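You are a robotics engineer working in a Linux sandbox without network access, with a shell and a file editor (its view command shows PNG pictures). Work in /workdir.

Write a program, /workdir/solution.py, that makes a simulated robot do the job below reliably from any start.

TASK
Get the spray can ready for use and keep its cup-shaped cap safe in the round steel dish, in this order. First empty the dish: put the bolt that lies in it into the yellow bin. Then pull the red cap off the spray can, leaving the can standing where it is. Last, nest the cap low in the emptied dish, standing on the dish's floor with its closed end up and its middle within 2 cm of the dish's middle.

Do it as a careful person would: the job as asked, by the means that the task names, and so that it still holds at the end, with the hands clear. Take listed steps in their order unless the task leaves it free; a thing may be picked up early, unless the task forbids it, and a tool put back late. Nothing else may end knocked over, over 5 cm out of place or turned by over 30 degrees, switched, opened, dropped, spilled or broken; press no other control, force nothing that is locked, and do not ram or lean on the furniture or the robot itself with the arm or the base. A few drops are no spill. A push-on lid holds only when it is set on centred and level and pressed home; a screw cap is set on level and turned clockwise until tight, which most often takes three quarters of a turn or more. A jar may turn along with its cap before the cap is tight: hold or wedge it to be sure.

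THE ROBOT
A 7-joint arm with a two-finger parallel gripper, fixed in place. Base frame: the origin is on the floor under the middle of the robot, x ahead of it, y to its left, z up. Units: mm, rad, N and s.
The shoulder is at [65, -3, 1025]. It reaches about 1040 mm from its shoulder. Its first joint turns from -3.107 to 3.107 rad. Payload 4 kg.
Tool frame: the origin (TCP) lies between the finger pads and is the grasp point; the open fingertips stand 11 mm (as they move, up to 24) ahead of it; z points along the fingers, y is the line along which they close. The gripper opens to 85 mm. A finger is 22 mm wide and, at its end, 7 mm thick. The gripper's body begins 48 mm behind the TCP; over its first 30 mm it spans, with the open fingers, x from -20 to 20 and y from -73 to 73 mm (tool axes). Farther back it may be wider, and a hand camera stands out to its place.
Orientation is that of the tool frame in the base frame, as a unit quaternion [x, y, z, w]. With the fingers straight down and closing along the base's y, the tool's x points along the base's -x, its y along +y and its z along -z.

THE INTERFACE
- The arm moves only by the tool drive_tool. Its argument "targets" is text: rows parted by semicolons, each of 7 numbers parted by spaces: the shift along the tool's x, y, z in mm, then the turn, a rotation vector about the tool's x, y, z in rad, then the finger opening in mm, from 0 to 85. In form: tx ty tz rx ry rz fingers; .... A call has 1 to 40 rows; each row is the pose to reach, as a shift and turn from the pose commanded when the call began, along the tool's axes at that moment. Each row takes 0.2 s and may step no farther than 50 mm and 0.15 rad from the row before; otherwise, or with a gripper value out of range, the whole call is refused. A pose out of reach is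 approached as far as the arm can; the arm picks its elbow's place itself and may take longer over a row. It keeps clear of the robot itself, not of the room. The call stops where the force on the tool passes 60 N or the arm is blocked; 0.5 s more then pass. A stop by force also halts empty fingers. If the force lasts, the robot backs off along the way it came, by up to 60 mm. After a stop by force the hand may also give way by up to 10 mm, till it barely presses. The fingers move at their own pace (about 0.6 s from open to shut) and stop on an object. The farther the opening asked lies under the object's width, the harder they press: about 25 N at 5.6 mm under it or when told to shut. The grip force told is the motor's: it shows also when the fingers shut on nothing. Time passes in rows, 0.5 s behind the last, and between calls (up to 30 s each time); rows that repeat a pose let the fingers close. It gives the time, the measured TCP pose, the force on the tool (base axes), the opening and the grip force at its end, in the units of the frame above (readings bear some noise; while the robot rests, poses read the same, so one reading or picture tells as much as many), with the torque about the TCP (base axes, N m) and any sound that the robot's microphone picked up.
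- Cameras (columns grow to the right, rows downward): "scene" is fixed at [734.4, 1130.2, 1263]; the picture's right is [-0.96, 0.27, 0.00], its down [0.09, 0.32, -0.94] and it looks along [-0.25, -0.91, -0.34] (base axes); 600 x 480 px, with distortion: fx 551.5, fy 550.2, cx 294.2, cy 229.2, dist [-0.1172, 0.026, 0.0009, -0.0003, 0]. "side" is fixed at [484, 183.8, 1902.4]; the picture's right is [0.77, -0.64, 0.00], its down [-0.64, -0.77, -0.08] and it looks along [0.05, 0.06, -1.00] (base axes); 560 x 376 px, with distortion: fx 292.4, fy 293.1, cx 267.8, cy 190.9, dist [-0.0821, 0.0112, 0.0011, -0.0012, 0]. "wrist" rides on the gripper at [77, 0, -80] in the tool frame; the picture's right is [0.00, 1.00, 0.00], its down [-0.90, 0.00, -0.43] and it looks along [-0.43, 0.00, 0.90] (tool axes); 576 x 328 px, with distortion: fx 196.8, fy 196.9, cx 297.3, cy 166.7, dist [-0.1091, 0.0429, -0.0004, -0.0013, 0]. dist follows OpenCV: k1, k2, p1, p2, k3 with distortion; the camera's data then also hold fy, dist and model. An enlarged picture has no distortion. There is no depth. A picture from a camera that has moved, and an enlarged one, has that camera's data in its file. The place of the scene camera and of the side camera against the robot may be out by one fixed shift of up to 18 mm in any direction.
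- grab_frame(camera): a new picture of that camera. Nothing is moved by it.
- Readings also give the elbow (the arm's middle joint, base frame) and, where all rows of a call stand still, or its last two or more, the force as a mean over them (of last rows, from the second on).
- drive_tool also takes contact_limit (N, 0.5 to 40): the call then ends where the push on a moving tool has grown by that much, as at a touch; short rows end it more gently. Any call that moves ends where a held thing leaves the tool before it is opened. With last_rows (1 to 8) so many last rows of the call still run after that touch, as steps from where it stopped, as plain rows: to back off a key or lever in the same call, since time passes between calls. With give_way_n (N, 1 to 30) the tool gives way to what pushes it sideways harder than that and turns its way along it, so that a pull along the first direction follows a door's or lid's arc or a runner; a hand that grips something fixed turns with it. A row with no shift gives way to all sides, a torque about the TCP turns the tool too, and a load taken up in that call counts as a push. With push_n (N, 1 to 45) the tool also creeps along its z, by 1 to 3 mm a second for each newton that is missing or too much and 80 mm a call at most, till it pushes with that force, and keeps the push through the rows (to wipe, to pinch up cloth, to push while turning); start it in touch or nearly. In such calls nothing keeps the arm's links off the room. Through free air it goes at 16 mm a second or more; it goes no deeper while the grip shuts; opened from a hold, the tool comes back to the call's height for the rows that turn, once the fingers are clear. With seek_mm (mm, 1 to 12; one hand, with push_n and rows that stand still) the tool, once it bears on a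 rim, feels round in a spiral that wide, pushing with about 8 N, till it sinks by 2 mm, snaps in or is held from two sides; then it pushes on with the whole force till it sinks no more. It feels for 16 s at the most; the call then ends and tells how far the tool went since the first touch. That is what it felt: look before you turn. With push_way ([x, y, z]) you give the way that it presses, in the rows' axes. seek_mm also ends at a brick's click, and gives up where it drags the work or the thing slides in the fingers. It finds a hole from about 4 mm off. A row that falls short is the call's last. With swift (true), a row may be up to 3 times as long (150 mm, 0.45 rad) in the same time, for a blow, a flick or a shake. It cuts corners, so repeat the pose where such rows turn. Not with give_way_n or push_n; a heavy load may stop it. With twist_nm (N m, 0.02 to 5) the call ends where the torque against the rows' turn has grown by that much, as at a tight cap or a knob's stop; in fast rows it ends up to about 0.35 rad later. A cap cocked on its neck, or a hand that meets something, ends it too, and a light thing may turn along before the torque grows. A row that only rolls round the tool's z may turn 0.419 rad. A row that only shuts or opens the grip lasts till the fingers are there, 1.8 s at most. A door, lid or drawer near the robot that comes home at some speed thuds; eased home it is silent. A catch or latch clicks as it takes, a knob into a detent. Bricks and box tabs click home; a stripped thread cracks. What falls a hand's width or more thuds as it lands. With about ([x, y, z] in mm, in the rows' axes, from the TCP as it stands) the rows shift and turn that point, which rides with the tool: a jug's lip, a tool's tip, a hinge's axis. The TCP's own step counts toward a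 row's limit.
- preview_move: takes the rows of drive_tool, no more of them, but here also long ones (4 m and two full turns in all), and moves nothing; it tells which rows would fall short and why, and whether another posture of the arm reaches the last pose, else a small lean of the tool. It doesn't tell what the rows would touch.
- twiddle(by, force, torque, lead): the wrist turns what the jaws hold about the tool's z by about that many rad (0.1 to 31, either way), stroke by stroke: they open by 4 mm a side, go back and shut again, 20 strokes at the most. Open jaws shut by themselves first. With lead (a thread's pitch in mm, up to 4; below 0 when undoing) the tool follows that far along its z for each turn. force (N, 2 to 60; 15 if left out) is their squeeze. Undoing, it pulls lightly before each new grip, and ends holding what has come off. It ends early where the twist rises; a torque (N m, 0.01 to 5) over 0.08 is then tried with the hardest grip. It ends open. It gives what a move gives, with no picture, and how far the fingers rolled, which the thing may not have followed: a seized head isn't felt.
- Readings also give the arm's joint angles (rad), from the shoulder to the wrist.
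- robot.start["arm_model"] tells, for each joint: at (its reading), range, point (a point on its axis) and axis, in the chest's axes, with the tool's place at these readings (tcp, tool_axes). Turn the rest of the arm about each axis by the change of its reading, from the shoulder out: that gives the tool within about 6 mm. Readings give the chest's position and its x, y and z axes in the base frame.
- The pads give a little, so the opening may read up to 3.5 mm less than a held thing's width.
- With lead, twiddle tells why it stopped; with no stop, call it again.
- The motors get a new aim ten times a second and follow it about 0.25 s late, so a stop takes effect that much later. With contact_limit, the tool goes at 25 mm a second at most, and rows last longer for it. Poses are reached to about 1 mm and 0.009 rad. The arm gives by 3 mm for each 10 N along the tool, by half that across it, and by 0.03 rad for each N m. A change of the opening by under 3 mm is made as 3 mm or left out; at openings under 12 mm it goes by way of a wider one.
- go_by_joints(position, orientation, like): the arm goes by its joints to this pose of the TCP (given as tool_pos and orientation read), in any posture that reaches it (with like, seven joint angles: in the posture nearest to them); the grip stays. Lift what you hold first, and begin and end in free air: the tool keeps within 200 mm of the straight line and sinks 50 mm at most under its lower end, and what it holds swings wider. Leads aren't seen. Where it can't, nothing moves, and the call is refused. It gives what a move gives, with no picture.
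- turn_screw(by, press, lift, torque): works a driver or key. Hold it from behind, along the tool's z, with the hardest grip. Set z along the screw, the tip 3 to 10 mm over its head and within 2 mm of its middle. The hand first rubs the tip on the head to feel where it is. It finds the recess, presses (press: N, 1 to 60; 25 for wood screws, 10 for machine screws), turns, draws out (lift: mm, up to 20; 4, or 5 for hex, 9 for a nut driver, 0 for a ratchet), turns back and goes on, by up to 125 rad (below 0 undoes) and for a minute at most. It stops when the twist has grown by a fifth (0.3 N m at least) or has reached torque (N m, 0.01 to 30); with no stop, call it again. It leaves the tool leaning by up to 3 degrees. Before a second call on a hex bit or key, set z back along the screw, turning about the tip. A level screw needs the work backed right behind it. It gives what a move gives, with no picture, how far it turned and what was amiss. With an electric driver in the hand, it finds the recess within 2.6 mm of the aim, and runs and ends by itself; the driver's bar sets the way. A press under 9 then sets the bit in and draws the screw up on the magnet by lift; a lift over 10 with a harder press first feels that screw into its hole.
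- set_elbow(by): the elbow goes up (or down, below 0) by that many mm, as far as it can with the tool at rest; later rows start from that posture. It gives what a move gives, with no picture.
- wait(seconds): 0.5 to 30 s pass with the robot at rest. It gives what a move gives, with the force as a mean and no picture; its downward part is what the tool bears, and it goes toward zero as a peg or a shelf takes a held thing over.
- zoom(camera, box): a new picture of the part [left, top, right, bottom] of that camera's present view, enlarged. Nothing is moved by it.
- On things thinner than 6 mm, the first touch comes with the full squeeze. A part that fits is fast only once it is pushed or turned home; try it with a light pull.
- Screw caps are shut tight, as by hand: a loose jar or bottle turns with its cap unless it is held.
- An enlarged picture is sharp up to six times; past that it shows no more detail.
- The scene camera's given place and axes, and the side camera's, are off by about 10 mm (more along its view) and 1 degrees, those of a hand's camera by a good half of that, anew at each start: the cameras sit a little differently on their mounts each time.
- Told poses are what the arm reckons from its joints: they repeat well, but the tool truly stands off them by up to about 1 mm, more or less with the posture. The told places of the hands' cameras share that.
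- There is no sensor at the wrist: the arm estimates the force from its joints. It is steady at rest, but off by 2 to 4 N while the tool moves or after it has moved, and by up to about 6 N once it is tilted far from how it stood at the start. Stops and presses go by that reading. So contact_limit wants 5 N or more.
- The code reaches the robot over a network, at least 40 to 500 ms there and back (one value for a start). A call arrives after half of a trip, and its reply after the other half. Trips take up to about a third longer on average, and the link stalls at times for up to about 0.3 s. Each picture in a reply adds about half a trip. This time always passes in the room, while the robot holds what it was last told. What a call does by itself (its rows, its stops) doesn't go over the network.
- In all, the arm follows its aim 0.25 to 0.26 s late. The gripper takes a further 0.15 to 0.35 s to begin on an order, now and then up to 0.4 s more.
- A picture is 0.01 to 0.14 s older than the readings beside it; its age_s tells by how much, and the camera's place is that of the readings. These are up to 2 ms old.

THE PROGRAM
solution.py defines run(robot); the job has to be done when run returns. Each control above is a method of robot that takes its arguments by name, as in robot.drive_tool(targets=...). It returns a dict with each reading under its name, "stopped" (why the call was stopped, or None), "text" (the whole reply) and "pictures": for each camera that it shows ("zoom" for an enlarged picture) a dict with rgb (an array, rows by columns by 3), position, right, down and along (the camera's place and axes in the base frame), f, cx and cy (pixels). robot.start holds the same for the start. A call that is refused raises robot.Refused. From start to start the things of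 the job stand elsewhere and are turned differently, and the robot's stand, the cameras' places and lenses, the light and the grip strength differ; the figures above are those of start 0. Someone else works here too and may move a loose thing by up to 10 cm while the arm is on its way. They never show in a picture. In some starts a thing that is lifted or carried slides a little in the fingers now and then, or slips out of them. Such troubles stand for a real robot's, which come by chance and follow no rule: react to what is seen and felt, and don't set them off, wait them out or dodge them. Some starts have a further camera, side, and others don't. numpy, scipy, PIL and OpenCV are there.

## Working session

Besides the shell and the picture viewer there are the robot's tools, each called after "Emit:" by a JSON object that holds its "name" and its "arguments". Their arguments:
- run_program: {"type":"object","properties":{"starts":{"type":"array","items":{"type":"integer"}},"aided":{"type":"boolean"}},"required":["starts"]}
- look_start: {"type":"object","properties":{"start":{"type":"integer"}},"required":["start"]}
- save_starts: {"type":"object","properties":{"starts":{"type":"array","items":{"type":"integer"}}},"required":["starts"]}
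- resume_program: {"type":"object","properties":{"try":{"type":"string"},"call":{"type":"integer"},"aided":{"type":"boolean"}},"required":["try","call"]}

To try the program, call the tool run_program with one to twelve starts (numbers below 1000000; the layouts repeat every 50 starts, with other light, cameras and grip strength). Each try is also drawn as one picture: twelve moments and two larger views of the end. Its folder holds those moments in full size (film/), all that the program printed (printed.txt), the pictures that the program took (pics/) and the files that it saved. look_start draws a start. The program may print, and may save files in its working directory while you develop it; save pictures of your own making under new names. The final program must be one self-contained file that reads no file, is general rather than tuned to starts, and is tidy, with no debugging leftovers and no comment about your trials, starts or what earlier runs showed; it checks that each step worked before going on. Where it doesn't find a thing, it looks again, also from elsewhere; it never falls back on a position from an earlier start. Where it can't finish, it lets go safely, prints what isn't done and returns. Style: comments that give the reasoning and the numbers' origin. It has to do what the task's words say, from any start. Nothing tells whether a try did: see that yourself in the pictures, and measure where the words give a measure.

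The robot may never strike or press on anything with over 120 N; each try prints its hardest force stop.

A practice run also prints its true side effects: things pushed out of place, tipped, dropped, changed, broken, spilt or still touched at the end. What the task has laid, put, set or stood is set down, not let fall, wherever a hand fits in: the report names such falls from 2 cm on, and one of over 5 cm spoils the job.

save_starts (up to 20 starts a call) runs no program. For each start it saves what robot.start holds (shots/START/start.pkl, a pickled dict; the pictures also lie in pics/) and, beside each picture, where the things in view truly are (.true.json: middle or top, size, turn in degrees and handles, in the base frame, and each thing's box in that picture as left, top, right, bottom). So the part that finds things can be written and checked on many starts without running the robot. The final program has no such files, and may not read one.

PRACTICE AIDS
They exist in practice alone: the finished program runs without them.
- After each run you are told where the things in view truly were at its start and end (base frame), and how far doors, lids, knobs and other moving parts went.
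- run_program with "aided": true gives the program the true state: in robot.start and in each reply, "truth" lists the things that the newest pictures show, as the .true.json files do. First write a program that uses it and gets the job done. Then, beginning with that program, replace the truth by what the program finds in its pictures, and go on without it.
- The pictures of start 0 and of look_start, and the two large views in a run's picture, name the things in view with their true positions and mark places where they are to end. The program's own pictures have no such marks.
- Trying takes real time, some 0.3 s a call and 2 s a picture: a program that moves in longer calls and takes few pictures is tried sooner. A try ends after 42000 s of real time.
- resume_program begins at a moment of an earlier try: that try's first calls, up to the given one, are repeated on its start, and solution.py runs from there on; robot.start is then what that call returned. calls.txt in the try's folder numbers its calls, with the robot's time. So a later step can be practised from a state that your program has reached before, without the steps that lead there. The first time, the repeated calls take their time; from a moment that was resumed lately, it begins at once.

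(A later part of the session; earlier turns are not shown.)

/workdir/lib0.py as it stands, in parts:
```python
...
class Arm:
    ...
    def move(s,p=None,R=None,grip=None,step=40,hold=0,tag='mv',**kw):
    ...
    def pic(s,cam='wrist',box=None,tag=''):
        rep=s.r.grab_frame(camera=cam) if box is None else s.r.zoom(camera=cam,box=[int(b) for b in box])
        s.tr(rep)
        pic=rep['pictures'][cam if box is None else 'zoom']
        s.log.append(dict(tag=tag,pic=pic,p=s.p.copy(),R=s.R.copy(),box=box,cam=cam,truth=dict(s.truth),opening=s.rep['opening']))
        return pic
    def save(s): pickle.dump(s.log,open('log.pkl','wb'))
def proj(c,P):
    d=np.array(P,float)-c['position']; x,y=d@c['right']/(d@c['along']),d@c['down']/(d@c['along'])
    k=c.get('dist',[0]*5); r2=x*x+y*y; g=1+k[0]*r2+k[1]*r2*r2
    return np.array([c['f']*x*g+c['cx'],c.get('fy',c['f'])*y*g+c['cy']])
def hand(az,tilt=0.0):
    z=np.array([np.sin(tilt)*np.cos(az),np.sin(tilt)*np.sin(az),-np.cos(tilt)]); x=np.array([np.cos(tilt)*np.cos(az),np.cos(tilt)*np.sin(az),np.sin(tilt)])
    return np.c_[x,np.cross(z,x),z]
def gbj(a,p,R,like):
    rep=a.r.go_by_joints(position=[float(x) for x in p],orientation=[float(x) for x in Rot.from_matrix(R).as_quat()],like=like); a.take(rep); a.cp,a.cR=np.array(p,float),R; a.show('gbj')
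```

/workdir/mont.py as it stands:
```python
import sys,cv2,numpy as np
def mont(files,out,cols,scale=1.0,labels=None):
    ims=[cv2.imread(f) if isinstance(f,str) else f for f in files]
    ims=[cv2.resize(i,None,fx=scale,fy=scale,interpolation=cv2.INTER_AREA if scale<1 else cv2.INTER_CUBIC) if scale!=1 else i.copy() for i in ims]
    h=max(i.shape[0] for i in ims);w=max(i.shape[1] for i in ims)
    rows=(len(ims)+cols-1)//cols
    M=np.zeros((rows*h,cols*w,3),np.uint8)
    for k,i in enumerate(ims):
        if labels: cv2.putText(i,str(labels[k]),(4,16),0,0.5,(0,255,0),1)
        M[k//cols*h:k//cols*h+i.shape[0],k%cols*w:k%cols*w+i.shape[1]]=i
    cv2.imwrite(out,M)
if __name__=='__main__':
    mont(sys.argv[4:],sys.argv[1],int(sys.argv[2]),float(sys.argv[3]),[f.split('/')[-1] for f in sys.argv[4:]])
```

Emit:
{"name": "run_program", "arguments": {"starts": [0,1,7], "aided": true}}

```text
start 0: the program ran to its end; ended at 34 s after 28 calls; force stops 0; side effects: lubricant can was pushed out of place; lubricant can/cap is still touched; picture: runs/005_start0/film.png
truly, at the start (base frame, mm): bolt middle [585.0, 250.0, 803.0], turned -90.0 degrees; parts bin middle [567.0, 26.0, 842.0], turned 123.0 degrees; penetrating oil can middle [620.0, 684.0, 861.0], turned -120.0 degrees; lid middle [620.0, 684.0, 933.0], turned -120.0 degrees; parts dish top [585.0, 250.0, 794.0], turned -90.0 degrees
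truly, at the end (base frame, mm): bolt middle [585.0, 250.0, 803.0], turned -90.0 degrees; parts bin middle [567.0, 26.0, 842.0], turned 123.0 degrees; penetrating oil can middle [620.0, 685.0, 890.0], turned -120.0 degrees; lid middle [620.0, 685.0, 962.0], turned -120.0 degrees; parts dish top [585.0, 250.0, 794.0], turned -90.0 degrees; nipple tray middle [605.0, 970.0, 788.0], turned -90.0 degrees
.171, 0.785, 0.237, 0.541, -0.12] None [] None
pull t 25.1 p [620.4 683.5 945.4] cmd [620. 684. 946.] rerr [1.48 1.32 1.64] F [-2.1, -0.3, -4.5] T [0.37, -0.25, -0.46] o 65.1 24.2 j [0.824, 1.038, -0.173, 0.787, 0.237, 0.545, -0.119] None [] None
pull t 26.3 p [620.5 683.8 948.7] cmd [620. 684. 949.] rerr [1.48 1.32 1.64] F [-0.7, -1.6, -4.9] T [0.53, -0.15, -0.24] o 65.1 25.1 j [0.824, 1.037, -0.175, 0.78, 0.236, 0.552, -0.117] None [] None
{'name': 'lid', 'centre': [620.0, 685.0, 945.0], 'size': [66.0, 66.0, 46.0], 'yaw': -120.0, 'tilt': 0, 'foot_top_z': [922.0, 968.0]} {'name': 'penetrating oil can', 'centre': [620.0, 684.0, 873.0], 'size': [66.0, 66.0, 162.0], 'yaw': -120.0, 'tilt': 0, 'foot_top_z': [792.0, 954.0]}
pull t 27.6 p [620.4 683.9 951.5] cmd [620. 684. 952.] rerr [1.48 1.32 1.64] F [-1.4, -1.8, -3.3] T [0.39, -0.05, -0.25] o 65.1 24.7 j [0.824, 1.033, -0.175, 0.775, 0.236, 0.559, -0.117] None [] None
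pull t 28.8 p [620.4 684.1 954.4] cmd [620. 684. 955.] rerr [1.48 1.32 1.64] F [-2.0, -1.8, -4.6] T [0.56, -0.21, -0.27] o 65.1 24.6 j [0.824, 1.033, -0.176, 0.77, 0.234, 0.567, -0.115] None [] None
pull t 30.0 p [620.8 684.3 957.4] cmd [620. 684. 958.] rerr [1.48 1.32 1.64] F [-1.5, -0.3, -4.0] T [0.38, -0.13, -0.34] o 65.1 24.1 j [0.824, 1.031, -0.176, 0.763, 0.234, 0.574, -0.113] None [] None
{'name': 'lid', 'centre': [620.0, 685.0, 953.0], 'size': [66.0, 66.0, 46.0], 'yaw': -120.0, 'tilt': 0, 'foot_top_z': [930.0, 976.0]} {'name': 'penetrating oil can', 'centre': [620.0, 685.0, 881.0], 'size': [66.0, 66.0, 162.0], 'yaw': -120.0, 'tilt': 0, 'foot_top_z': [800.0, 962.0]}
pull t 31.2 p [620.  684.  960.1] cmd [620. 684. 961.] rerr [ 0.27 -1.84  2.07] F [-1.5, -1.5, -2.5] T [0.39, -0.05, -0.17] o 65.1 24.3 j [0.824, 1.028, -0.176, 0.761, 0.234, 0.579, -0.113] None [] None
pull t 32.4 p [620.5 684.4 962.9] cmd [620. 684. 964.] rerr [ 2.27 -0.35  1.97] F [-2.6, -0.8, -3.5] T [0.43, -0.23, -0.33] o 65.1 24.7 j [0.824, 1.026, -0.178, 0.754, 0.232, 0.586, -0.112] None [] None
pull t 33.6 p [620.5 684.2 966.1] cmd [620. 684. 967.] rerr [ 2.27 -0.35  1.97] F [-0.8, 0.1, -2.8] T [0.32, -0.01, -0.31] o 65.1 25.1 j [0.824, 1.025, -0.18, 0.749, 0.232, 0.595, -0.11] None [] None
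{'name': 'lid', 'centre': [620.0, 685.0, 962.0], 'size': [66.0, 66.0, 46.0], 'yaw': -120.0, 'tilt': 0, 'foot_top_z': [939.0, 985.0]} {'name': 'penetrating oil can', 'centre': [620.0, 685.0, 890.0], 'size': [66.0, 66.0, 162.0], 'yaw': -120.0, 'tilt': 0, 'foot_top_z': [809.0, 971.0]}

start 1: the program ran to its end; ended at 33 s after 28 calls; force stops 0; side effects: lubricant can was pushed out of place; lubricant can/cap is still touched; picture: runs/005_start1/film.png
truly, at the start (base frame, mm): bolt middle [535.0, 150.0, 803.0], turned -90.0 degrees; parts bin middle [462.0, -274.0, 842.0], turned 1.0 degrees; penetrating oil can middle [466.0, 323.0, 861.0], turned 41.0 degrees; lid middle [466.0, 323.0, 933.0], turned 41.0 degrees; parts dish top [535.0, 150.0, 794.0], turned -90.0 degrees
truly, at the end (base frame, mm): bolt middle [535.0, 150.0, 803.0], turned -90.0 degrees; parts bin middle [462.0, -274.0, 842.0], turned 1.0 degrees; penetrating oil can middle [465.0, 323.0, 890.0], turned 42.0 degrees; lid middle [466.0, 323.0, 963.0], turned 42.0 degrees; parts dish top [535.0, 150.0, 794.0], turned -90.0 degrees; steel parts dish middle [535.0, 150.0, 801.0], turned -90.0 degrees
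.312, 0.016, 2.255, 0.003, -0.209, -0.003] None [] None
pull t 23.4 p [466.1 323.1 945.8] cmd [466. 323. 946.] rerr [-4.65  0.24 -0.79] F [1.8, 1.2, -4.3] T [-0.17, -0.12, -0.21] o 65.5 26.3 j [0.686, 0.304, 0.016, 2.25, 0.003, -0.197, -0.003] None [] None
pull t 24.7 p [466.2 323.4 949. ] cmd [466. 323. 949.] rerr [-4.65  0.24 -0.79] F [2.2, 2.7, -3.6] T [-0.38, 0.04, -0.29] o 65.5 26.9 j [0.686, 0.295, 0.016, 2.246, 0.003, -0.185, -0.003] None [] None
{'name': 'lid', 'centre': [467.0, 323.0, 945.0], 'size': [66.0, 66.0, 46.0], 'yaw': 42.0, 'tilt': 1, 'foot_top_z': [922.0, 968.0]} {'name': 'penetrating oil can', 'centre': [466.0, 323.0, 873.0], 'size': [66.0, 66.0, 162.0], 'yaw': 42.0, 'tilt': 1, 'foot_top_z': [792.0, 954.0]}
pull t 26.2 p [465.9 322.6 951.8] cmd [466. 323. 952.] rerr [-4.65  0.24 -0.79] F [2.9, 1.2, -3.7] T [-0.26, 0.11, -0.09] o 65.5 26.3 j [0.682, 0.288, 0.014, 2.243, 0.005, -0.173, -0.003] None [] None
pull t 27.4 p [466.5 323.1 954.9] cmd [466. 323. 955.] rerr [-4.65  0.24 -0.79] F [2.9, 1.5, -4.4] T [-0.16, -0.01, -0.15] o 65.5 26.2 j [0.684, 0.281, 0.016, 2.238, 0.003, -0.161, -0.003] None [] None
pull t 28.7 p [466.2 322.5 958.1] cmd [466. 323. 958.] rerr [-4.65  0.24 -0.79] F [3.8, 1.9, -4.4] T [-0.23, 0.05, -0.07] o 65.5 26.2 j [0.681, 0.272, 0.012, 2.234, 0.005, -0.15, -0.003] None [] None
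{'name': 'lid', 'centre': [467.0, 322.0, 954.0], 'size': [66.0, 66.0, 46.0], 'yaw': 42.0, 'tilt': 1, 'foot_top_z': [931.0, 977.0]} {'name': 'penetrating oil can', 'centre': [466.0, 322.0, 882.0], 'size': [66.0, 66.0, 162.0], 'yaw': 42.0, 'tilt': 1, 'foot_top_z': [800.0, 963.0]}
pull t 30.1 p [465.6 323.3 960.7] cmd [466. 323. 961.] rerr [-4.65  0.24 -0.79] F [3.7, 1.7, -4.1] T [-0.25, 0.02, -0.12] o 65.5 26.9 j [0.688, 0.265, 0.017, 2.231, 0.002, -0.14, -0.002] None [] None
pull t 31.4 p [465.9 323.5 963.7] cmd [466. 323. 964.] rerr [-4.65  0.24 -0.79] F [3.6, 2.1, -4.4] T [-0.24, 0.05, -0.04] o 65.5 26.4 j [0.688, 0.258, 0.017, 2.224, 0.002, -0.127, -0.002] None [] None
pull t 32.6 p [465.8 322.8 966.6] cmd [466. 323. 967.] rerr [-4.65  0.24 -0.79] F [2.9, 1.1, -3.9] T [-0.17, 0.06, -0.02] o 65.5 26.6 j [0.686, 0.251, 0.016, 2.222, 0.002, -0.115, -0.002] None [] None
{'name': 'lid', 'centre': [466.0, 323.0, 963.0], 'size': [66.0, 66.0, 46.0], 'yaw': 42.0, 'tilt': 1, 'foot_top_z': [939.0, 986.0]} {'name': 'penetrating oil can', 'centre': [465.0, 323.0, 890.0], 'size': [66.0, 66.0, 162.0], 'yaw': 42.0, 'tilt': 1, 'foot_top_z': [809.0, 972.0]}

start 7: the program ran to its end; ended at 42 s after 28 calls; force stops 0; side effects: lubricant can was pushed out of place; lubricant can/cap is still touched; picture: runs/005_start7/film.png
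truly, at the start (base frame, mm): bolt middle [535.0, 250.0, 803.0], turned -90.0 degrees; parts bin middle [517.0, -150.0, 842.0], turned -121.0 degrees; penetrating oil can middle [483.0, 561.0, 861.0], turned 154.0 degrees; lid middle [483.0, 561.0, 933.0], turned 154.0 degrees; parts dish top [535.0, 250.0, 794.0], turned -90.0 degrees; steel parts dish middle [535.0, 250.0, 801.0], turned -90.0 degrees
truly, at the end (base frame, mm): bolt middle [535.0, 250.0, 803.0], turned -90.0 degrees; parts bin middle [517.0, -150.0, 842.0], turned -121.0 degrees; penetrating oil can middle [483.0, 561.0, 890.0], turned 154.0 degrees; lid middle [483.0, 561.0, 962.0], turned 154.0 degrees; parts dish top [535.0, 250.0, 794.0], turned -90.0 degrees; steel parts dish middle [535.0, 250.0, 801.0], turned -90.0 degrees
042, 1.66, 0.323, 0.072, -0.311] None [] None
pull t 29.6 p [483.4 561.1 945. ] cmd [483. 561. 946.] rerr [-1.41  1.7   3.64] F [-1.9, 1.1, -4.8] T [-0.07, -0.24, -0.49] o 64.7 45.2 j [0.892, 0.621, -0.047, 1.656, 0.323, 0.08, -0.309] None [] None
pull t 31.0 p [483.  561.  949.2] cmd [483. 561. 949.] rerr [-2.23  3.36  3.29] F [-1.9, 0.7, -5.2] T [0.03, -0.27, -0.37] o 64.7 44.5 j [0.888, 0.614, -0.052, 1.653, 0.321, 0.091, -0.307] None [] None
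{'name': 'lid', 'centre': [483.0, 561.0, 945.0], 'size': [66.0, 66.0, 46.0], 'yaw': 154.0, 'tilt': 0, 'foot_top_z': [922.0, 967.0]} {'name': 'penetrating oil can', 'centre': [483.0, 561.0, 873.0], 'size': [66.0, 66.0, 162.0], 'yaw': 154.0, 'tilt': 0, 'foot_top_z': [792.0, 953.0]}
pull t 33.1 p [483.1 561.1 952.2] cmd [483. 561. 952.] rerr [-1.41  1.7   3.64] F [-1.8, 0.9, -3.6] T [-0.08, -0.23, -0.44] o 64.7 44.1 j [0.885, 0.611, -0.058, 1.649, 0.321, 0.099, -0.305] None [] None
pull t 34.5 p [483.3 561.1 954.1] cmd [483. 561. 955.] rerr [-1.41  1.7   3.64] F [-1.3, 0.7, -4.6] T [0.03, -0.33, -0.44] o 64.7 44.4 j [0.883, 0.607, -0.061, 1.646, 0.321, 0.106, -0.304] None [] None
pull t 36.0 p [483.4 560.7 957.9] cmd [483. 561. 958.] rerr [-1.41  1.7   3.64] F [-0.8, 0.9, -5.1] T [0.05, -0.28, -0.19] o 64.7 44.6 j [0.878, 0.602, -0.068, 1.642, 0.321, 0.115, -0.302] None [] None
{'name': 'lid', 'centre': [484.0, 561.0, 954.0], 'size': [66.0, 66.0, 46.0], 'yaw': 154.0, 'tilt': 0, 'foot_top_z': [931.0, 976.0]} {'name': 'penetrating oil can', 'centre': [484.0, 561.0, 882.0], 'size': [66.0, 66.0, 162.0], 'yaw': 154.0, 'tilt': 0, 'foot_top_z': [801.0, 962.0]}
pull t 38.0 p [483.3 561.2 960.5] cmd [483. 561. 961.] rerr [-1.41  1.7   3.64] F [-0.6, 0.4, -5.1] T [0.04, -0.15, -0.2] o 64.7 44.2 j [0.876, 0.599, -0.072, 1.639, 0.319, 0.122, -0.3] None [] None
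pull t 39.5 p [483.4 561.2 964. ] cmd [483. 561. 964.] rerr [-1.41  1.7   3.64] F [-1.5, 0.6, -5.2] T [0.01, -0.27, -0.3] o 64.7 44.2 j [0.873, 0.595, -0.079, 1.634, 0.319, 0.133, -0.298] None [] None
pull t 41.0 p [482.8 561.1 966. ] cmd [483. 561. 967.] rerr [-1.41  1.7   3.64] F [-2.1, -0.1, -5.2] T [0.0, -0.29, -0.43] o 64.7 44.9 j [0.871, 0.59, -0.082, 1.632, 0.319, 0.14, -0.297] None [] None
{'name': 'lid', 'centre': [483.0, 561.0, 962.0], 'size': [66.0, 66.0, 46.0], 'yaw': 154.0, 'tilt': 0, 'foot_top_z': [939.0, 985.0]} {'name': 'penetrating oil can', 'centre': [483.0, 561.0, 890.0], 'size': [66.0, 66.0, 162.0], 'yaw': 154.0, 'tilt': 0, 'foot_top_z': [809.0, 971.0]}
```

```bash
cd /workdir; cat runs/005_start0/calls.txt | head -16 | tr '\n' ';'; cut -c1-260 runs/005_start0/printed.txt | head -9; python3 mont.py v/a.png 3 1 $(ls runs/005_start0/pics/*zoom.png) $(ls runs/005_start1/pics/*zoom.png | tail -3)
```

```text
1 8.3 s go_by_joints;2 8.4 s zoom;3 11.6 s drive_tool;4 11.7 s zoom;5 13.5 s drive_tool;6 13.5 s zoom;7 15.1 s drive_tool;8 15.2 s zoom;9 19.0 s drive_tool;10 19.1 s grab_frame;11 21.3 s drive_tool;12 21.4 s grab_frame;13 21.5 s zoom;14 22.7 s drive_tool;15 22.8 s grab_frame;16 24.0 s drive_tool;gbj t 8.3 p [ 499.9  200.2 1150.1] cmd [ 500.  200. 1150.] rerr [-2.  0. -2.] F [-1.0, -0.8, 0.0] T [0.27, -0.18, -0.04] o 85.2 0.1 j [0.435, 0.424, 0.016, 0.983, -0.005, 1.735, -0.419] None [] None
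mv t 11.6 p [ 561.1  613.2 1044.4] cmd [ 561.77  612.87 1043.92] rerr [ 2.27 -0.35  1.97] F [-0.7, -0.3, 0.9] T [0.18, -0.02, -0.17] o 85.2 0.1 j [0.791, 0.709, -0.185, 1.14, 0.234, 0.522, -0.154] None [] None
mv t 13.5 p [ 588.6  645.7 1001.9] cmd [ 588.64  645.7  1001.5 ] rerr [ 2.27 -0.35  1.97] F [-0.7, -1.0, -0.1] T [0.39, -0.12, -0.1] o 85.2 0.0 j [0.806, 0.848, -0.176, 1.0, 0.239, 0.522, -0.143] None [] None
mv t 15.1 p [ 588.7  645.4 1001.4] cmd [ 588.64  645.7  1001.5 ] rerr [ 2.27 -0.35  1.97] F [-1.8, -1.2, 0.7] T [0.36, -0.16, -0.15] o 85.2 0.1 j [0.806, 0.85, -0.175, 1.002, 0.239, 0.518, -0.143] None [] None
down t 19.0 p [619.5 684.6 936.8] cmd [620. 684. 937.] rerr [ 2.27 -0.35  1.97] F [-1.3, -0.1, 0.2] T [0.14, -0.02, -0.28] o 85.2 0.0 j [0.826, 1.047, -0.168, 0.796, 0.239, 0.527, -0.124] None [] None
grip t 21.3 p [620.2 683.9 937. ] cmd [620. 684. 937.] rerr [ 2.27 -0.35  1.97] F [-1.5, -0.7, -0.7] T [0.23, -0.11, -0.29] o 65.1 24.8 j [0.824, 1.045, -0.169, 0.798, 0.239, 0.525, -0.124] None [] None
pull t 22.7 p [620.1 683.9 938.5] cmd [620. 684. 940.] rerr [ 2.96 -0.68  0.3 ] F [0.3, 0.0, -4.2] T [0.23, 0.01, -0.16] o 65.1 25.3 j [0.826, 1.045, -0.169, 0.794, 0.237, 0.531, -0.122] None [] None
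{'name': 'lid', 'centre': [620.0, 685.0, 935.0], 'size': [66.0, 66.0, 46.0], 'yaw': -120.0, 'tilt': 0, 'foot_top_z': [912.0, 958.0]} {'name': 'penetrating oil can', 'centre': [620.0, 684.0, 863.0], 'size': [66.0, 66.0, 162.0], 'yaw': -120.0, 'tilt': 0, 'foot_t
pull t 24.0 p [620.5 684.5 942.4] cmd [620. 684. 943.] rerr [ 2.27 -0.35  1.97] F [-1.8, -1.8, -4.7] T [0.49, -0.25, -0.26] o 65.1 24.7 j [0.826, 1.042, -0.171, 0.785, 0.237, 0.541, -0.12] None [] None
```

View /workdir/v/a.png

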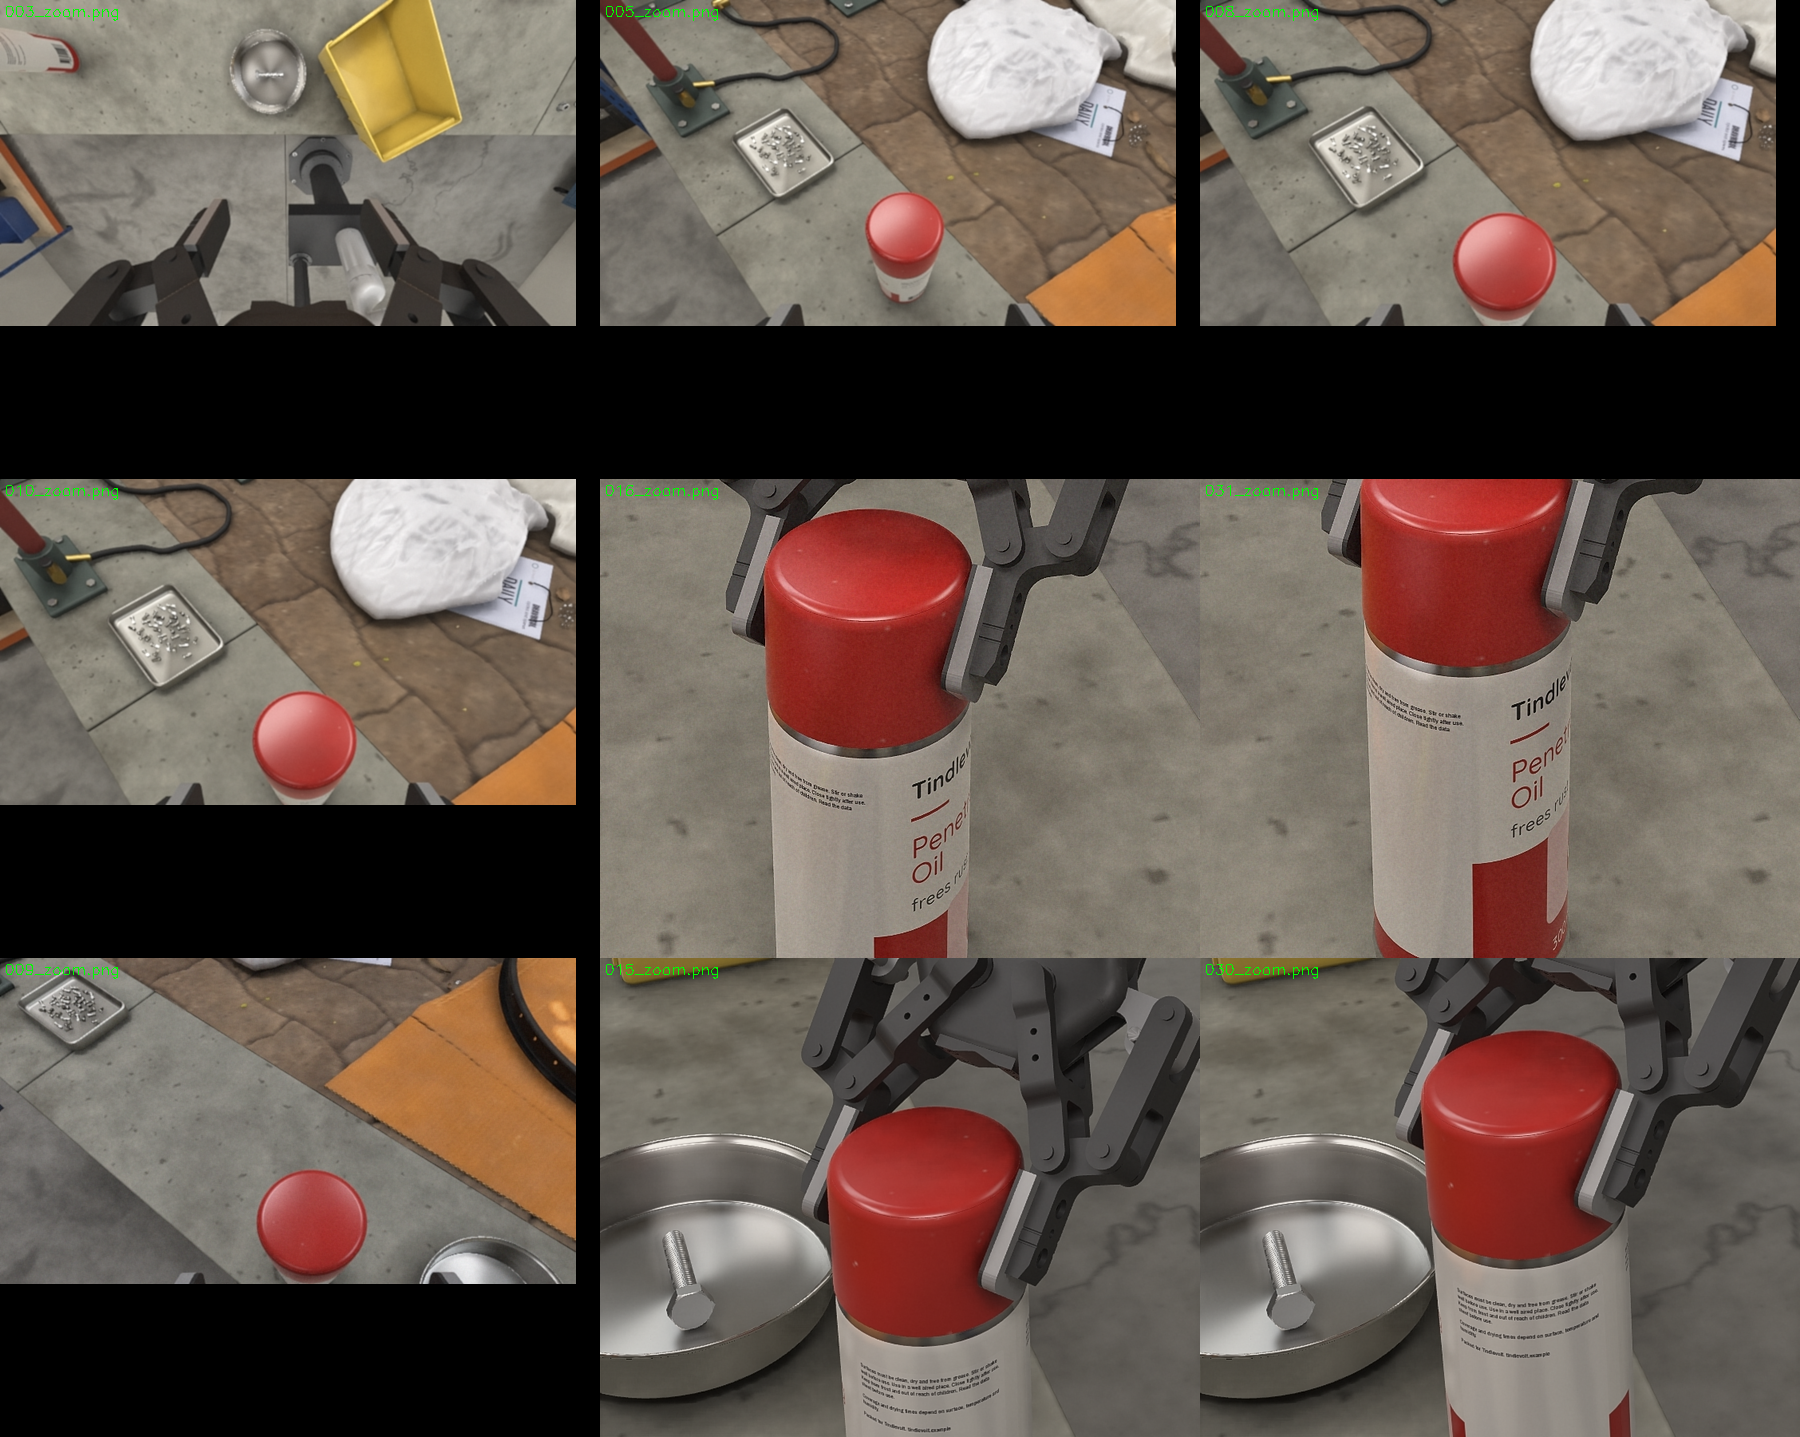

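```bash
cd /workdir; cat > e4.py <<'E'
def run(robot):
    a=Arm(robot); a.grip=0
    T=a.truth
    def st(tag):
        a.pic('scene'); L,K=T['lid'],T['penetrating oil can']; r=a.rep
        print(tag,'| lid',L['centre'],L['yaw'],L['tilt'],'can',K['centre'],K['yaw'],K['tilt'],K['foot_top_z'],'F',r['contact_force'],'T',r['wrist_torque'],r['opening'],r['stopped'],r.get('sound'))
    a.show=lambda t:None
    P0,R0=a.cp.copy(),a.cR.copy()
    side=R0[:,1]; fw=np.cross([0,0,1],side); up=np.array([0,0,1.])
    def pose(rv,piv,dz=0):
        Q=Rot.from_rotvec(rv).as_matrix(); c=np.array([P0[0],P0[1],piv])
        return c+Q@(P0-c)+[0,0,dz],Q@R0
    st('start')
    for an in (0.2,-0.2,0):
        a.move(*pose(up*an,930),hold=2); st(f'twist {an}')
    for an in (0.05,0.1,0.15,0.2,0,-0.1,-0.2,0):
        a.move(*pose(fw*an,910),hold=2); st(f'rock fw {an}')
    for an in (0.1,0.2,0,-0.1,-0.2,0):
        a.move(*pose(side*an,910),hold=2); st(f'rock side {an}')
    a.move(*pose(up*0,910,10),hold=2); st('lift')
    a.move(*pose(up*0,910,0),hold=2); st('back')
E
cat lib0.py e4.py > solution.py
```

```text
(no output)
```

Emit:
{"name": "resume_program", "arguments": {"try": "005_start0", "call": 12, "aided": true}}

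```text
start 0: the program ran to its end; ended at 49 s after 39 calls; force stops 0; side effects: lubricant can/cap is still touched; picture: runs/006_start0/film.png
truly, at the start (base frame, mm): bolt middle [585.0, 250.0, 803.0], turned -90.0 degrees; parts bin middle [567.0, 26.0, 842.0], turned 123.0 degrees; penetrating oil can middle [620.0, 684.0, 861.0], turned -120.0 degrees; lid middle [620.0, 684.0, 933.0], turned -120.0 degrees; parts dish top [585.0, 250.0, 794.0], turned -90.0 degrees
truly, at the end (base frame, mm): bolt middle [585.0, 250.0, 803.0], turned -90.0 degrees; parts bin middle [567.0, 26.0, 842.0], turned 123.0 degrees; penetrating oil can middle [620.0, 684.0, 861.0], turned -118.0 degrees; lid middle [620.0, 684.0, 934.0], turned -120.0 degrees; parts dish top [585.0, 250.0, 794.0], turned -90.0 degrees; nipple tray middle [605.0, 970.0, 788.0], turned -90.0 degrees
ne
rock fw 0.05 | lid [620.0, 685.0, 935.0] -120.0 2 can [619.0, 686.0, 861.0] -120.0 0 [780.0, 942.0] F [-2.0, 0.6, 2.1] T [0.19, -0.07, -0.31] 65.1 None None
rock fw 0.1 | lid [622.0, 684.0, 936.0] -120.0 5 can [620.0, 685.0, 861.0] -120.0 0 [780.0, 942.0] F [-1.8, -0.2, 2.4] T [0.35, -0.1, -0.25] 65.1 None None
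rock fw 0.15 | lid [623.0, 683.0, 937.0] -120.0 8 can [619.0, 686.0, 861.0] -120.0 0 [780.0, 942.0] F [-3.5, -0.4, 3.7] T [0.32, -0.35, -0.42] 65.1 None None
rock fw 0.2 | lid [624.0, 682.0, 938.0] -121.0 11 can [619.0, 686.0, 861.0] -120.0 0 [780.0, 942.0] F [-1.6, 0.1, 3.8] T [0.19, -0.2, -0.28] 65.1 None None
rock fw 0 | lid [620.0, 685.0, 934.0] -120.0 0 can [620.0, 685.0, 861.0] -120.0 0 [780.0, 942.0] F [-0.5, 0.0, 3.3] T [0.32, 0.09, -0.19] 65.1 None None
rock fw -0.1 | lid [619.0, 686.0, 936.0] -120.0 6 can [620.0, 685.0, 861.0] -120.0 0 [780.0, 942.0] F [-0.1, -0.2, 3.0] T [0.35, 0.04, -0.36] 65.1 None None
rock fw -0.2 | lid [617.0, 688.0, 938.0] -120.0 12 can [620.0, 685.0, 861.0] -120.0 0 [780.0, 942.0] F [-1.2, -2.2, 6.1] T [0.32, 0.12, -0.18] 65.1 None None
rock fw 0 | lid [620.0, 685.0, 934.0] -120.0 0 can [620.0, 685.0, 861.0] -120.0 0 [780.0, 942.0] F [-1.5, -0.1, 2.3] T [0.31, -0.07, -0.25] 65.1 None None
rock side 0.1 | lid [619.0, 683.0, 936.0] -120.0 6 can [620.0, 685.0, 861.0] -120.0 0 [780.0, 942.0] F [-1.2, 0.6, 3.6] T [0.15, -0.01, -0.29] 65.1 None None
rock side 0.2 | lid [618.0, 681.0, 938.0] -120.0 11 can [620.0, 685.0, 861.0] -120.0 0 [780.0, 942.0] F [-0.5, -0.1, 2.8] T [0.41, -0.15, -0.22] 65.1 None None
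rock side 0 | lid [620.0, 685.0, 934.0] -120.0 0 can [620.0, 685.0, 861.0] -121.0 0 [780.0, 942.0] F [-1.0, -0.1, 2.0] T [0.45, -0.28, -0.24] 64.8 None None
rock side -0.1 | lid [621.0, 687.0, 936.0] -120.0 6 can [620.0, 685.0, 861.0] -120.0 0 [780.0, 942.0] F [-2.8, -0.6, 4.1] T [0.41, -0.24, -0.43] 64.8 None None
rock side -0.2 | lid [624.0, 688.0, 938.0] -120.0 10 can [618.0, 686.0, 861.0] -118.0 0 [780.0, 941.0] F [0.6, -0.3, 5.8] T [0.47, -0.31, -0.22] 64.8 None None
rock side 0 | lid [619.0, 685.0, 934.0] -120.0 0 can [619.0, 685.0, 861.0] -118.0 0 [780.0, 942.0] F [-1.0, 0.2, 3.6] T [0.13, -0.07, -0.11] 64.8 None None
lift | lid [620.0, 684.0, 943.0] -120.0 0 can [619.0, 685.0, 861.0] -118.0 0 [780.0, 942.0] F [-1.3, -0.4, -0.7] T [0.3, -0.21, -0.18] 64.8 None None
back | lid [620.0, 684.0, 934.0] -120.0 0 can [620.0, 684.0, 861.0] -118.0 0 [780.0, 941.0] F [0.0, -0.3, 1.4] T [0.25, 0.0, 0.01] 64.8 None None
```

```bash
cd /workdir; head -6 runs/006_start0/printed.txt
```

```text
start | lid [620.0, 685.0, 933.0] -120.0 0 can [620.0, 684.0, 861.0] -120.0 0 [780.0, 942.0] F [-1.5, -0.8, -0.6] T [0.23, -0.1, -0.28] 65.1 None None
twist 0.2 | lid [620.0, 685.0, 933.0] -109.0 1 can [620.0, 685.0, 861.0] -109.0 0 [780.0, 942.0] F [-1.1, 0.0, -0.8] T [0.27, -0.2, -0.23] 65.1 None None
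twist -0.2 | lid [619.0, 685.0, 933.0] -132.0 0 can [620.0, 685.0, 861.0] -132.0 0 [780.0, 942.0] F [-2.5, -0.2, 0.0] T [0.42, 0.07, -0.2] 65.1 None None
twist 0 | lid [620.0, 685.0, 933.0] -120.0 1 can [621.0, 685.0, 861.0] -120.0 1 [780.0, 942.0] F [1.4, -0.6, 2.0] T [0.19, 0.06, -0.19] 65.1 None None
rock fw 0.05 | lid [620.0, 685.0, 935.0] -120.0 2 can [619.0, 686.0, 861.0] -120.0 0 [780.0, 942.0] F [-2.0, 0.6, 2.1] T [0.19, -0.07, -0.31] 65.1 None None
rock fw 0.1 | lid [622.0, 684.0, 936.0] -120.0 5 can [620.0, 685.0, 861.0] -120.0 0 [780.0, 942.0] F [-1.8, -0.2, 2.4] T [0.35, -0.1, -0.25] 65.1 None None
```

```bash
cd /workdir; cat > e5.py <<'E'
def wrap(x,c=0,p=np.pi): return (x-c+p/2)%p-p/2+c
SH=np.array([60,0,1025.])
def reach(p,R): return np.linalg.norm(np.array(p)-310*R[:,2]-SH)
def radial(P): return np.arctan2(P[1],P[0]-60)
def viewpose(P,dist,az,tilt):
    R=hand(az,tilt); ray=np.array([-np.sin(.2),0,np.cos(.2)])
    return np.array(P)-R@(ray*dist+[77,0,-80]),R
FREE=[112,0,464,200]
def run(robot):
    a=Arm(robot); T=a.truth
    show=a.show; a.show=lambda t:(show(t) if (t!='mv' or a.rep['stopped'] or np.linalg.norm(a.p-a.cp)>4) else None)
    def look(P,rad,tag):
        c=dict(robot.start['pictures']['wrist']); c['position']=a.p+a.R@[77,0,-80]
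        c['right']=a.R@[0,1,0]; c['down']=a.R@[-.902,0,-.432]; c['along']=a.R@[-.432,0,.902]
        u=proj(c,P); h=min(160,max(30,197*rad/((np.array(P)-c['position'])@c['along']))); w=h*1.756
        u=np.clip(u,[w,h],[576-w,328-h])
        return a.pic(box=[u[0]-w,u[1]-h,u[0]+w,u[1]+h],tag=tag)
    p,R=viewpose([540,-50,780],480,0,.25); gbj(a,p,R,[-0.1,0.4,0,1.0,0,1.5,0.1]); a.pic(box=[0,0,576,328],tag='survey')
    a.move(*viewpose([540,380,780],480,0,.35)); a.pic(box=[0,0,576,328],tag='survey')
    D=np.array(T['parts dish']['top']); L=np.array([D[0],D[1]+40,780])
    for az,tilt,dist in ((0.3,.8,370),(1.9,0,340),(0.3,0,340),(-1.3,0,340)):
        a.move(*viewpose(L,dist,az,tilt)); a.pic(box=FREE,tag='calib')
        look(T['parts dish']['top'],95,'dish')
    for z in (930,870,850):
        B=np.array(T['bolt']['centre']); az=wrap(np.radians(T['bolt']['yaw']),radial(B))
        a.move([*B[:2],z],hand(az),grip=40); look(T['parts dish']['top'],85,'bolt')
    for k in range(3):
        B=np.array(T['bolt']['centre']); az=wrap(np.radians(T['bolt']['yaw']),radial(B))
        a.move([*B[:2],845],hand(az),grip=32)
        a.move([*B[:2],810],contact_limit=5,step=5,tag='touch'); look(T['parts dish']['top'],70,'boltlow')
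        if np.linalg.norm(np.array(T['bolt']['centre'])-B)<4: break
        a.move(a.cp+[0,0,30]); look(T['parts dish']['top'],85,'bolt')
    a.move(a.cp+[0,0,2])
    a.move(grip=0,hold=3,tag='grip')
    a.move([*a.cp[:2],970],tag='lift'); look(T['parts dish']['top'],95,'emptydish')
    b=T['parts bin']; c=np.array(b['centre']); az=wrap(np.radians(b['yaw']+90),radial(c)); ax=hand(az)[:,0]
    a.move([*(c-20*ax)[:2],990],hand(az),tag='carry'); a.pic(box=[0,0,576,328],tag='bin')
    for z in (935,935):
        b=T['parts bin']; c=np.array(b['centre']); az=wrap(np.radians(b['yaw']+90),az); ax=hand(az)[:,0]
        a.move([*(c-20*ax)[:2],z],hand(az)); a.pic(box=[0,0,576,328],tag='binlow')
    a.move([*a.cp[:2],795],contact_limit=5,step=5,tag='touchbin'); 
    a.move(grip=22,hold=2,tag='rel'); a.move([*a.cp[:2],960]); look(np.r_[c[:2],785],110,'inbin'); print(T['bolt'],T['parts bin'])
    a.move([480,100,1070],hand(.3,.2),grip=85)
    C=np.array(T['lid']['centre']); az=radial(C)
    for tilt in np.radians(np.arange(15,65,5)):
        R=hand(az,tilt); G=C+[0,0,4]
        if max(reach(G+[0,0,60],R),reach(G-130*R[:,2]+[0,0,15],R))<705: break
    print('tilt',np.degrees(tilt))
    for d in (130,80,50):
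        C=np.array(T['lid']['centre']); G=C+[0,0,4]; a.move(G-R[:,2]*d+[0,0,15*(d>60)],R,grip=85); look(C,70,'cap')
    C=np.array(T['lid']['centre']); G=C+[0,0,4]
    a.move(G-R[:,2]*50)
    a.move(G,contact_limit=8,step=10,tag='down'); look(C,70,'caplow')
    a.move(grip=0,hold=3,tag='grip')
    P0,R0=a.cp.copy(),a.cR.copy(); side=R0[:,1]; fw=np.cross([0,0,1],side)
    def pose(rv,piv,dz=0):
        Q=Rot.from_rotvec(rv).as_matrix(); c=np.array([P0[0],P0[1],piv]); return c+Q@(P0-c)+[0,0,dz],Q@R0
    def st(tag):
        a.pic('scene',tag=tag); L,K=T['lid'],T['penetrating oil can']; r=a.rep
        print(tag,'| lid',L['centre'],L['yaw'],L['tilt'],'can',K['centre'],K['yaw'],K['tilt'],'F',r['contact_force'],'T',r['wrist_torque'],r['opening'],r['stopped'],[l for l in r['text'].split('\n') if 'sound' in l or 'hear' in l])
    for amp in (0.03,0.05,0.08,0.12,0.16):
        for s in (1,-1): a.move(*pose(fw*amp*s,910),hold=1); r=a.rep; print('   rock',amp*s,r['contact_force'],r['wrist_torque'],[k for k in r if 'sound' in k])
        a.move(P0,R0); fz=[]
        for dz in (3,5,7): a.move(P0+[0,0,dz],hold=1); fz.append(a.rep['contact_force'][2])
        st(f'amp {amp} fz {fz}')
        if T['penetrating oil can']['centre'][2]<863: break
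        a.move(P0)
    a.move(P0+[0,0,48],step=15,tag='off'); look(a.p,70,'held')
    D=np.array(T['parts dish']['top']); R=hand(radial(D),tilt)
    for da in (0,.3,.6,.9):
        R=hand(radial(D)+da,tilt)
        if reach(D+[0,0,27],R)>290: break
    fwd=np.r_[R[:2,0],0]/np.linalg.norm(R[:2,0])
    a.move([*(D-fwd*70)[:2],985],R,step=30,tag='carry'); a.pic(box=[0,0,576,328],tag='dishheld')
    D=np.array(T['parts dish']['top'])
    a.move([*D[:2],865],R); a.pic(box=[0,0,576,328],tag='dishheld')
    D=np.array(T['parts dish']['top'])
    a.move([*D[:2],810],contact_limit=5,step=5,tag='touchdish')
    a.move(grip=85,hold=3); a.move(a.cp-R[:,2]*60+[0,0,60]); look(D,95,'final'); st('end')
    a.save()
E
cat lib0.py e5.py > solution.py
```

```text
(no output)
```

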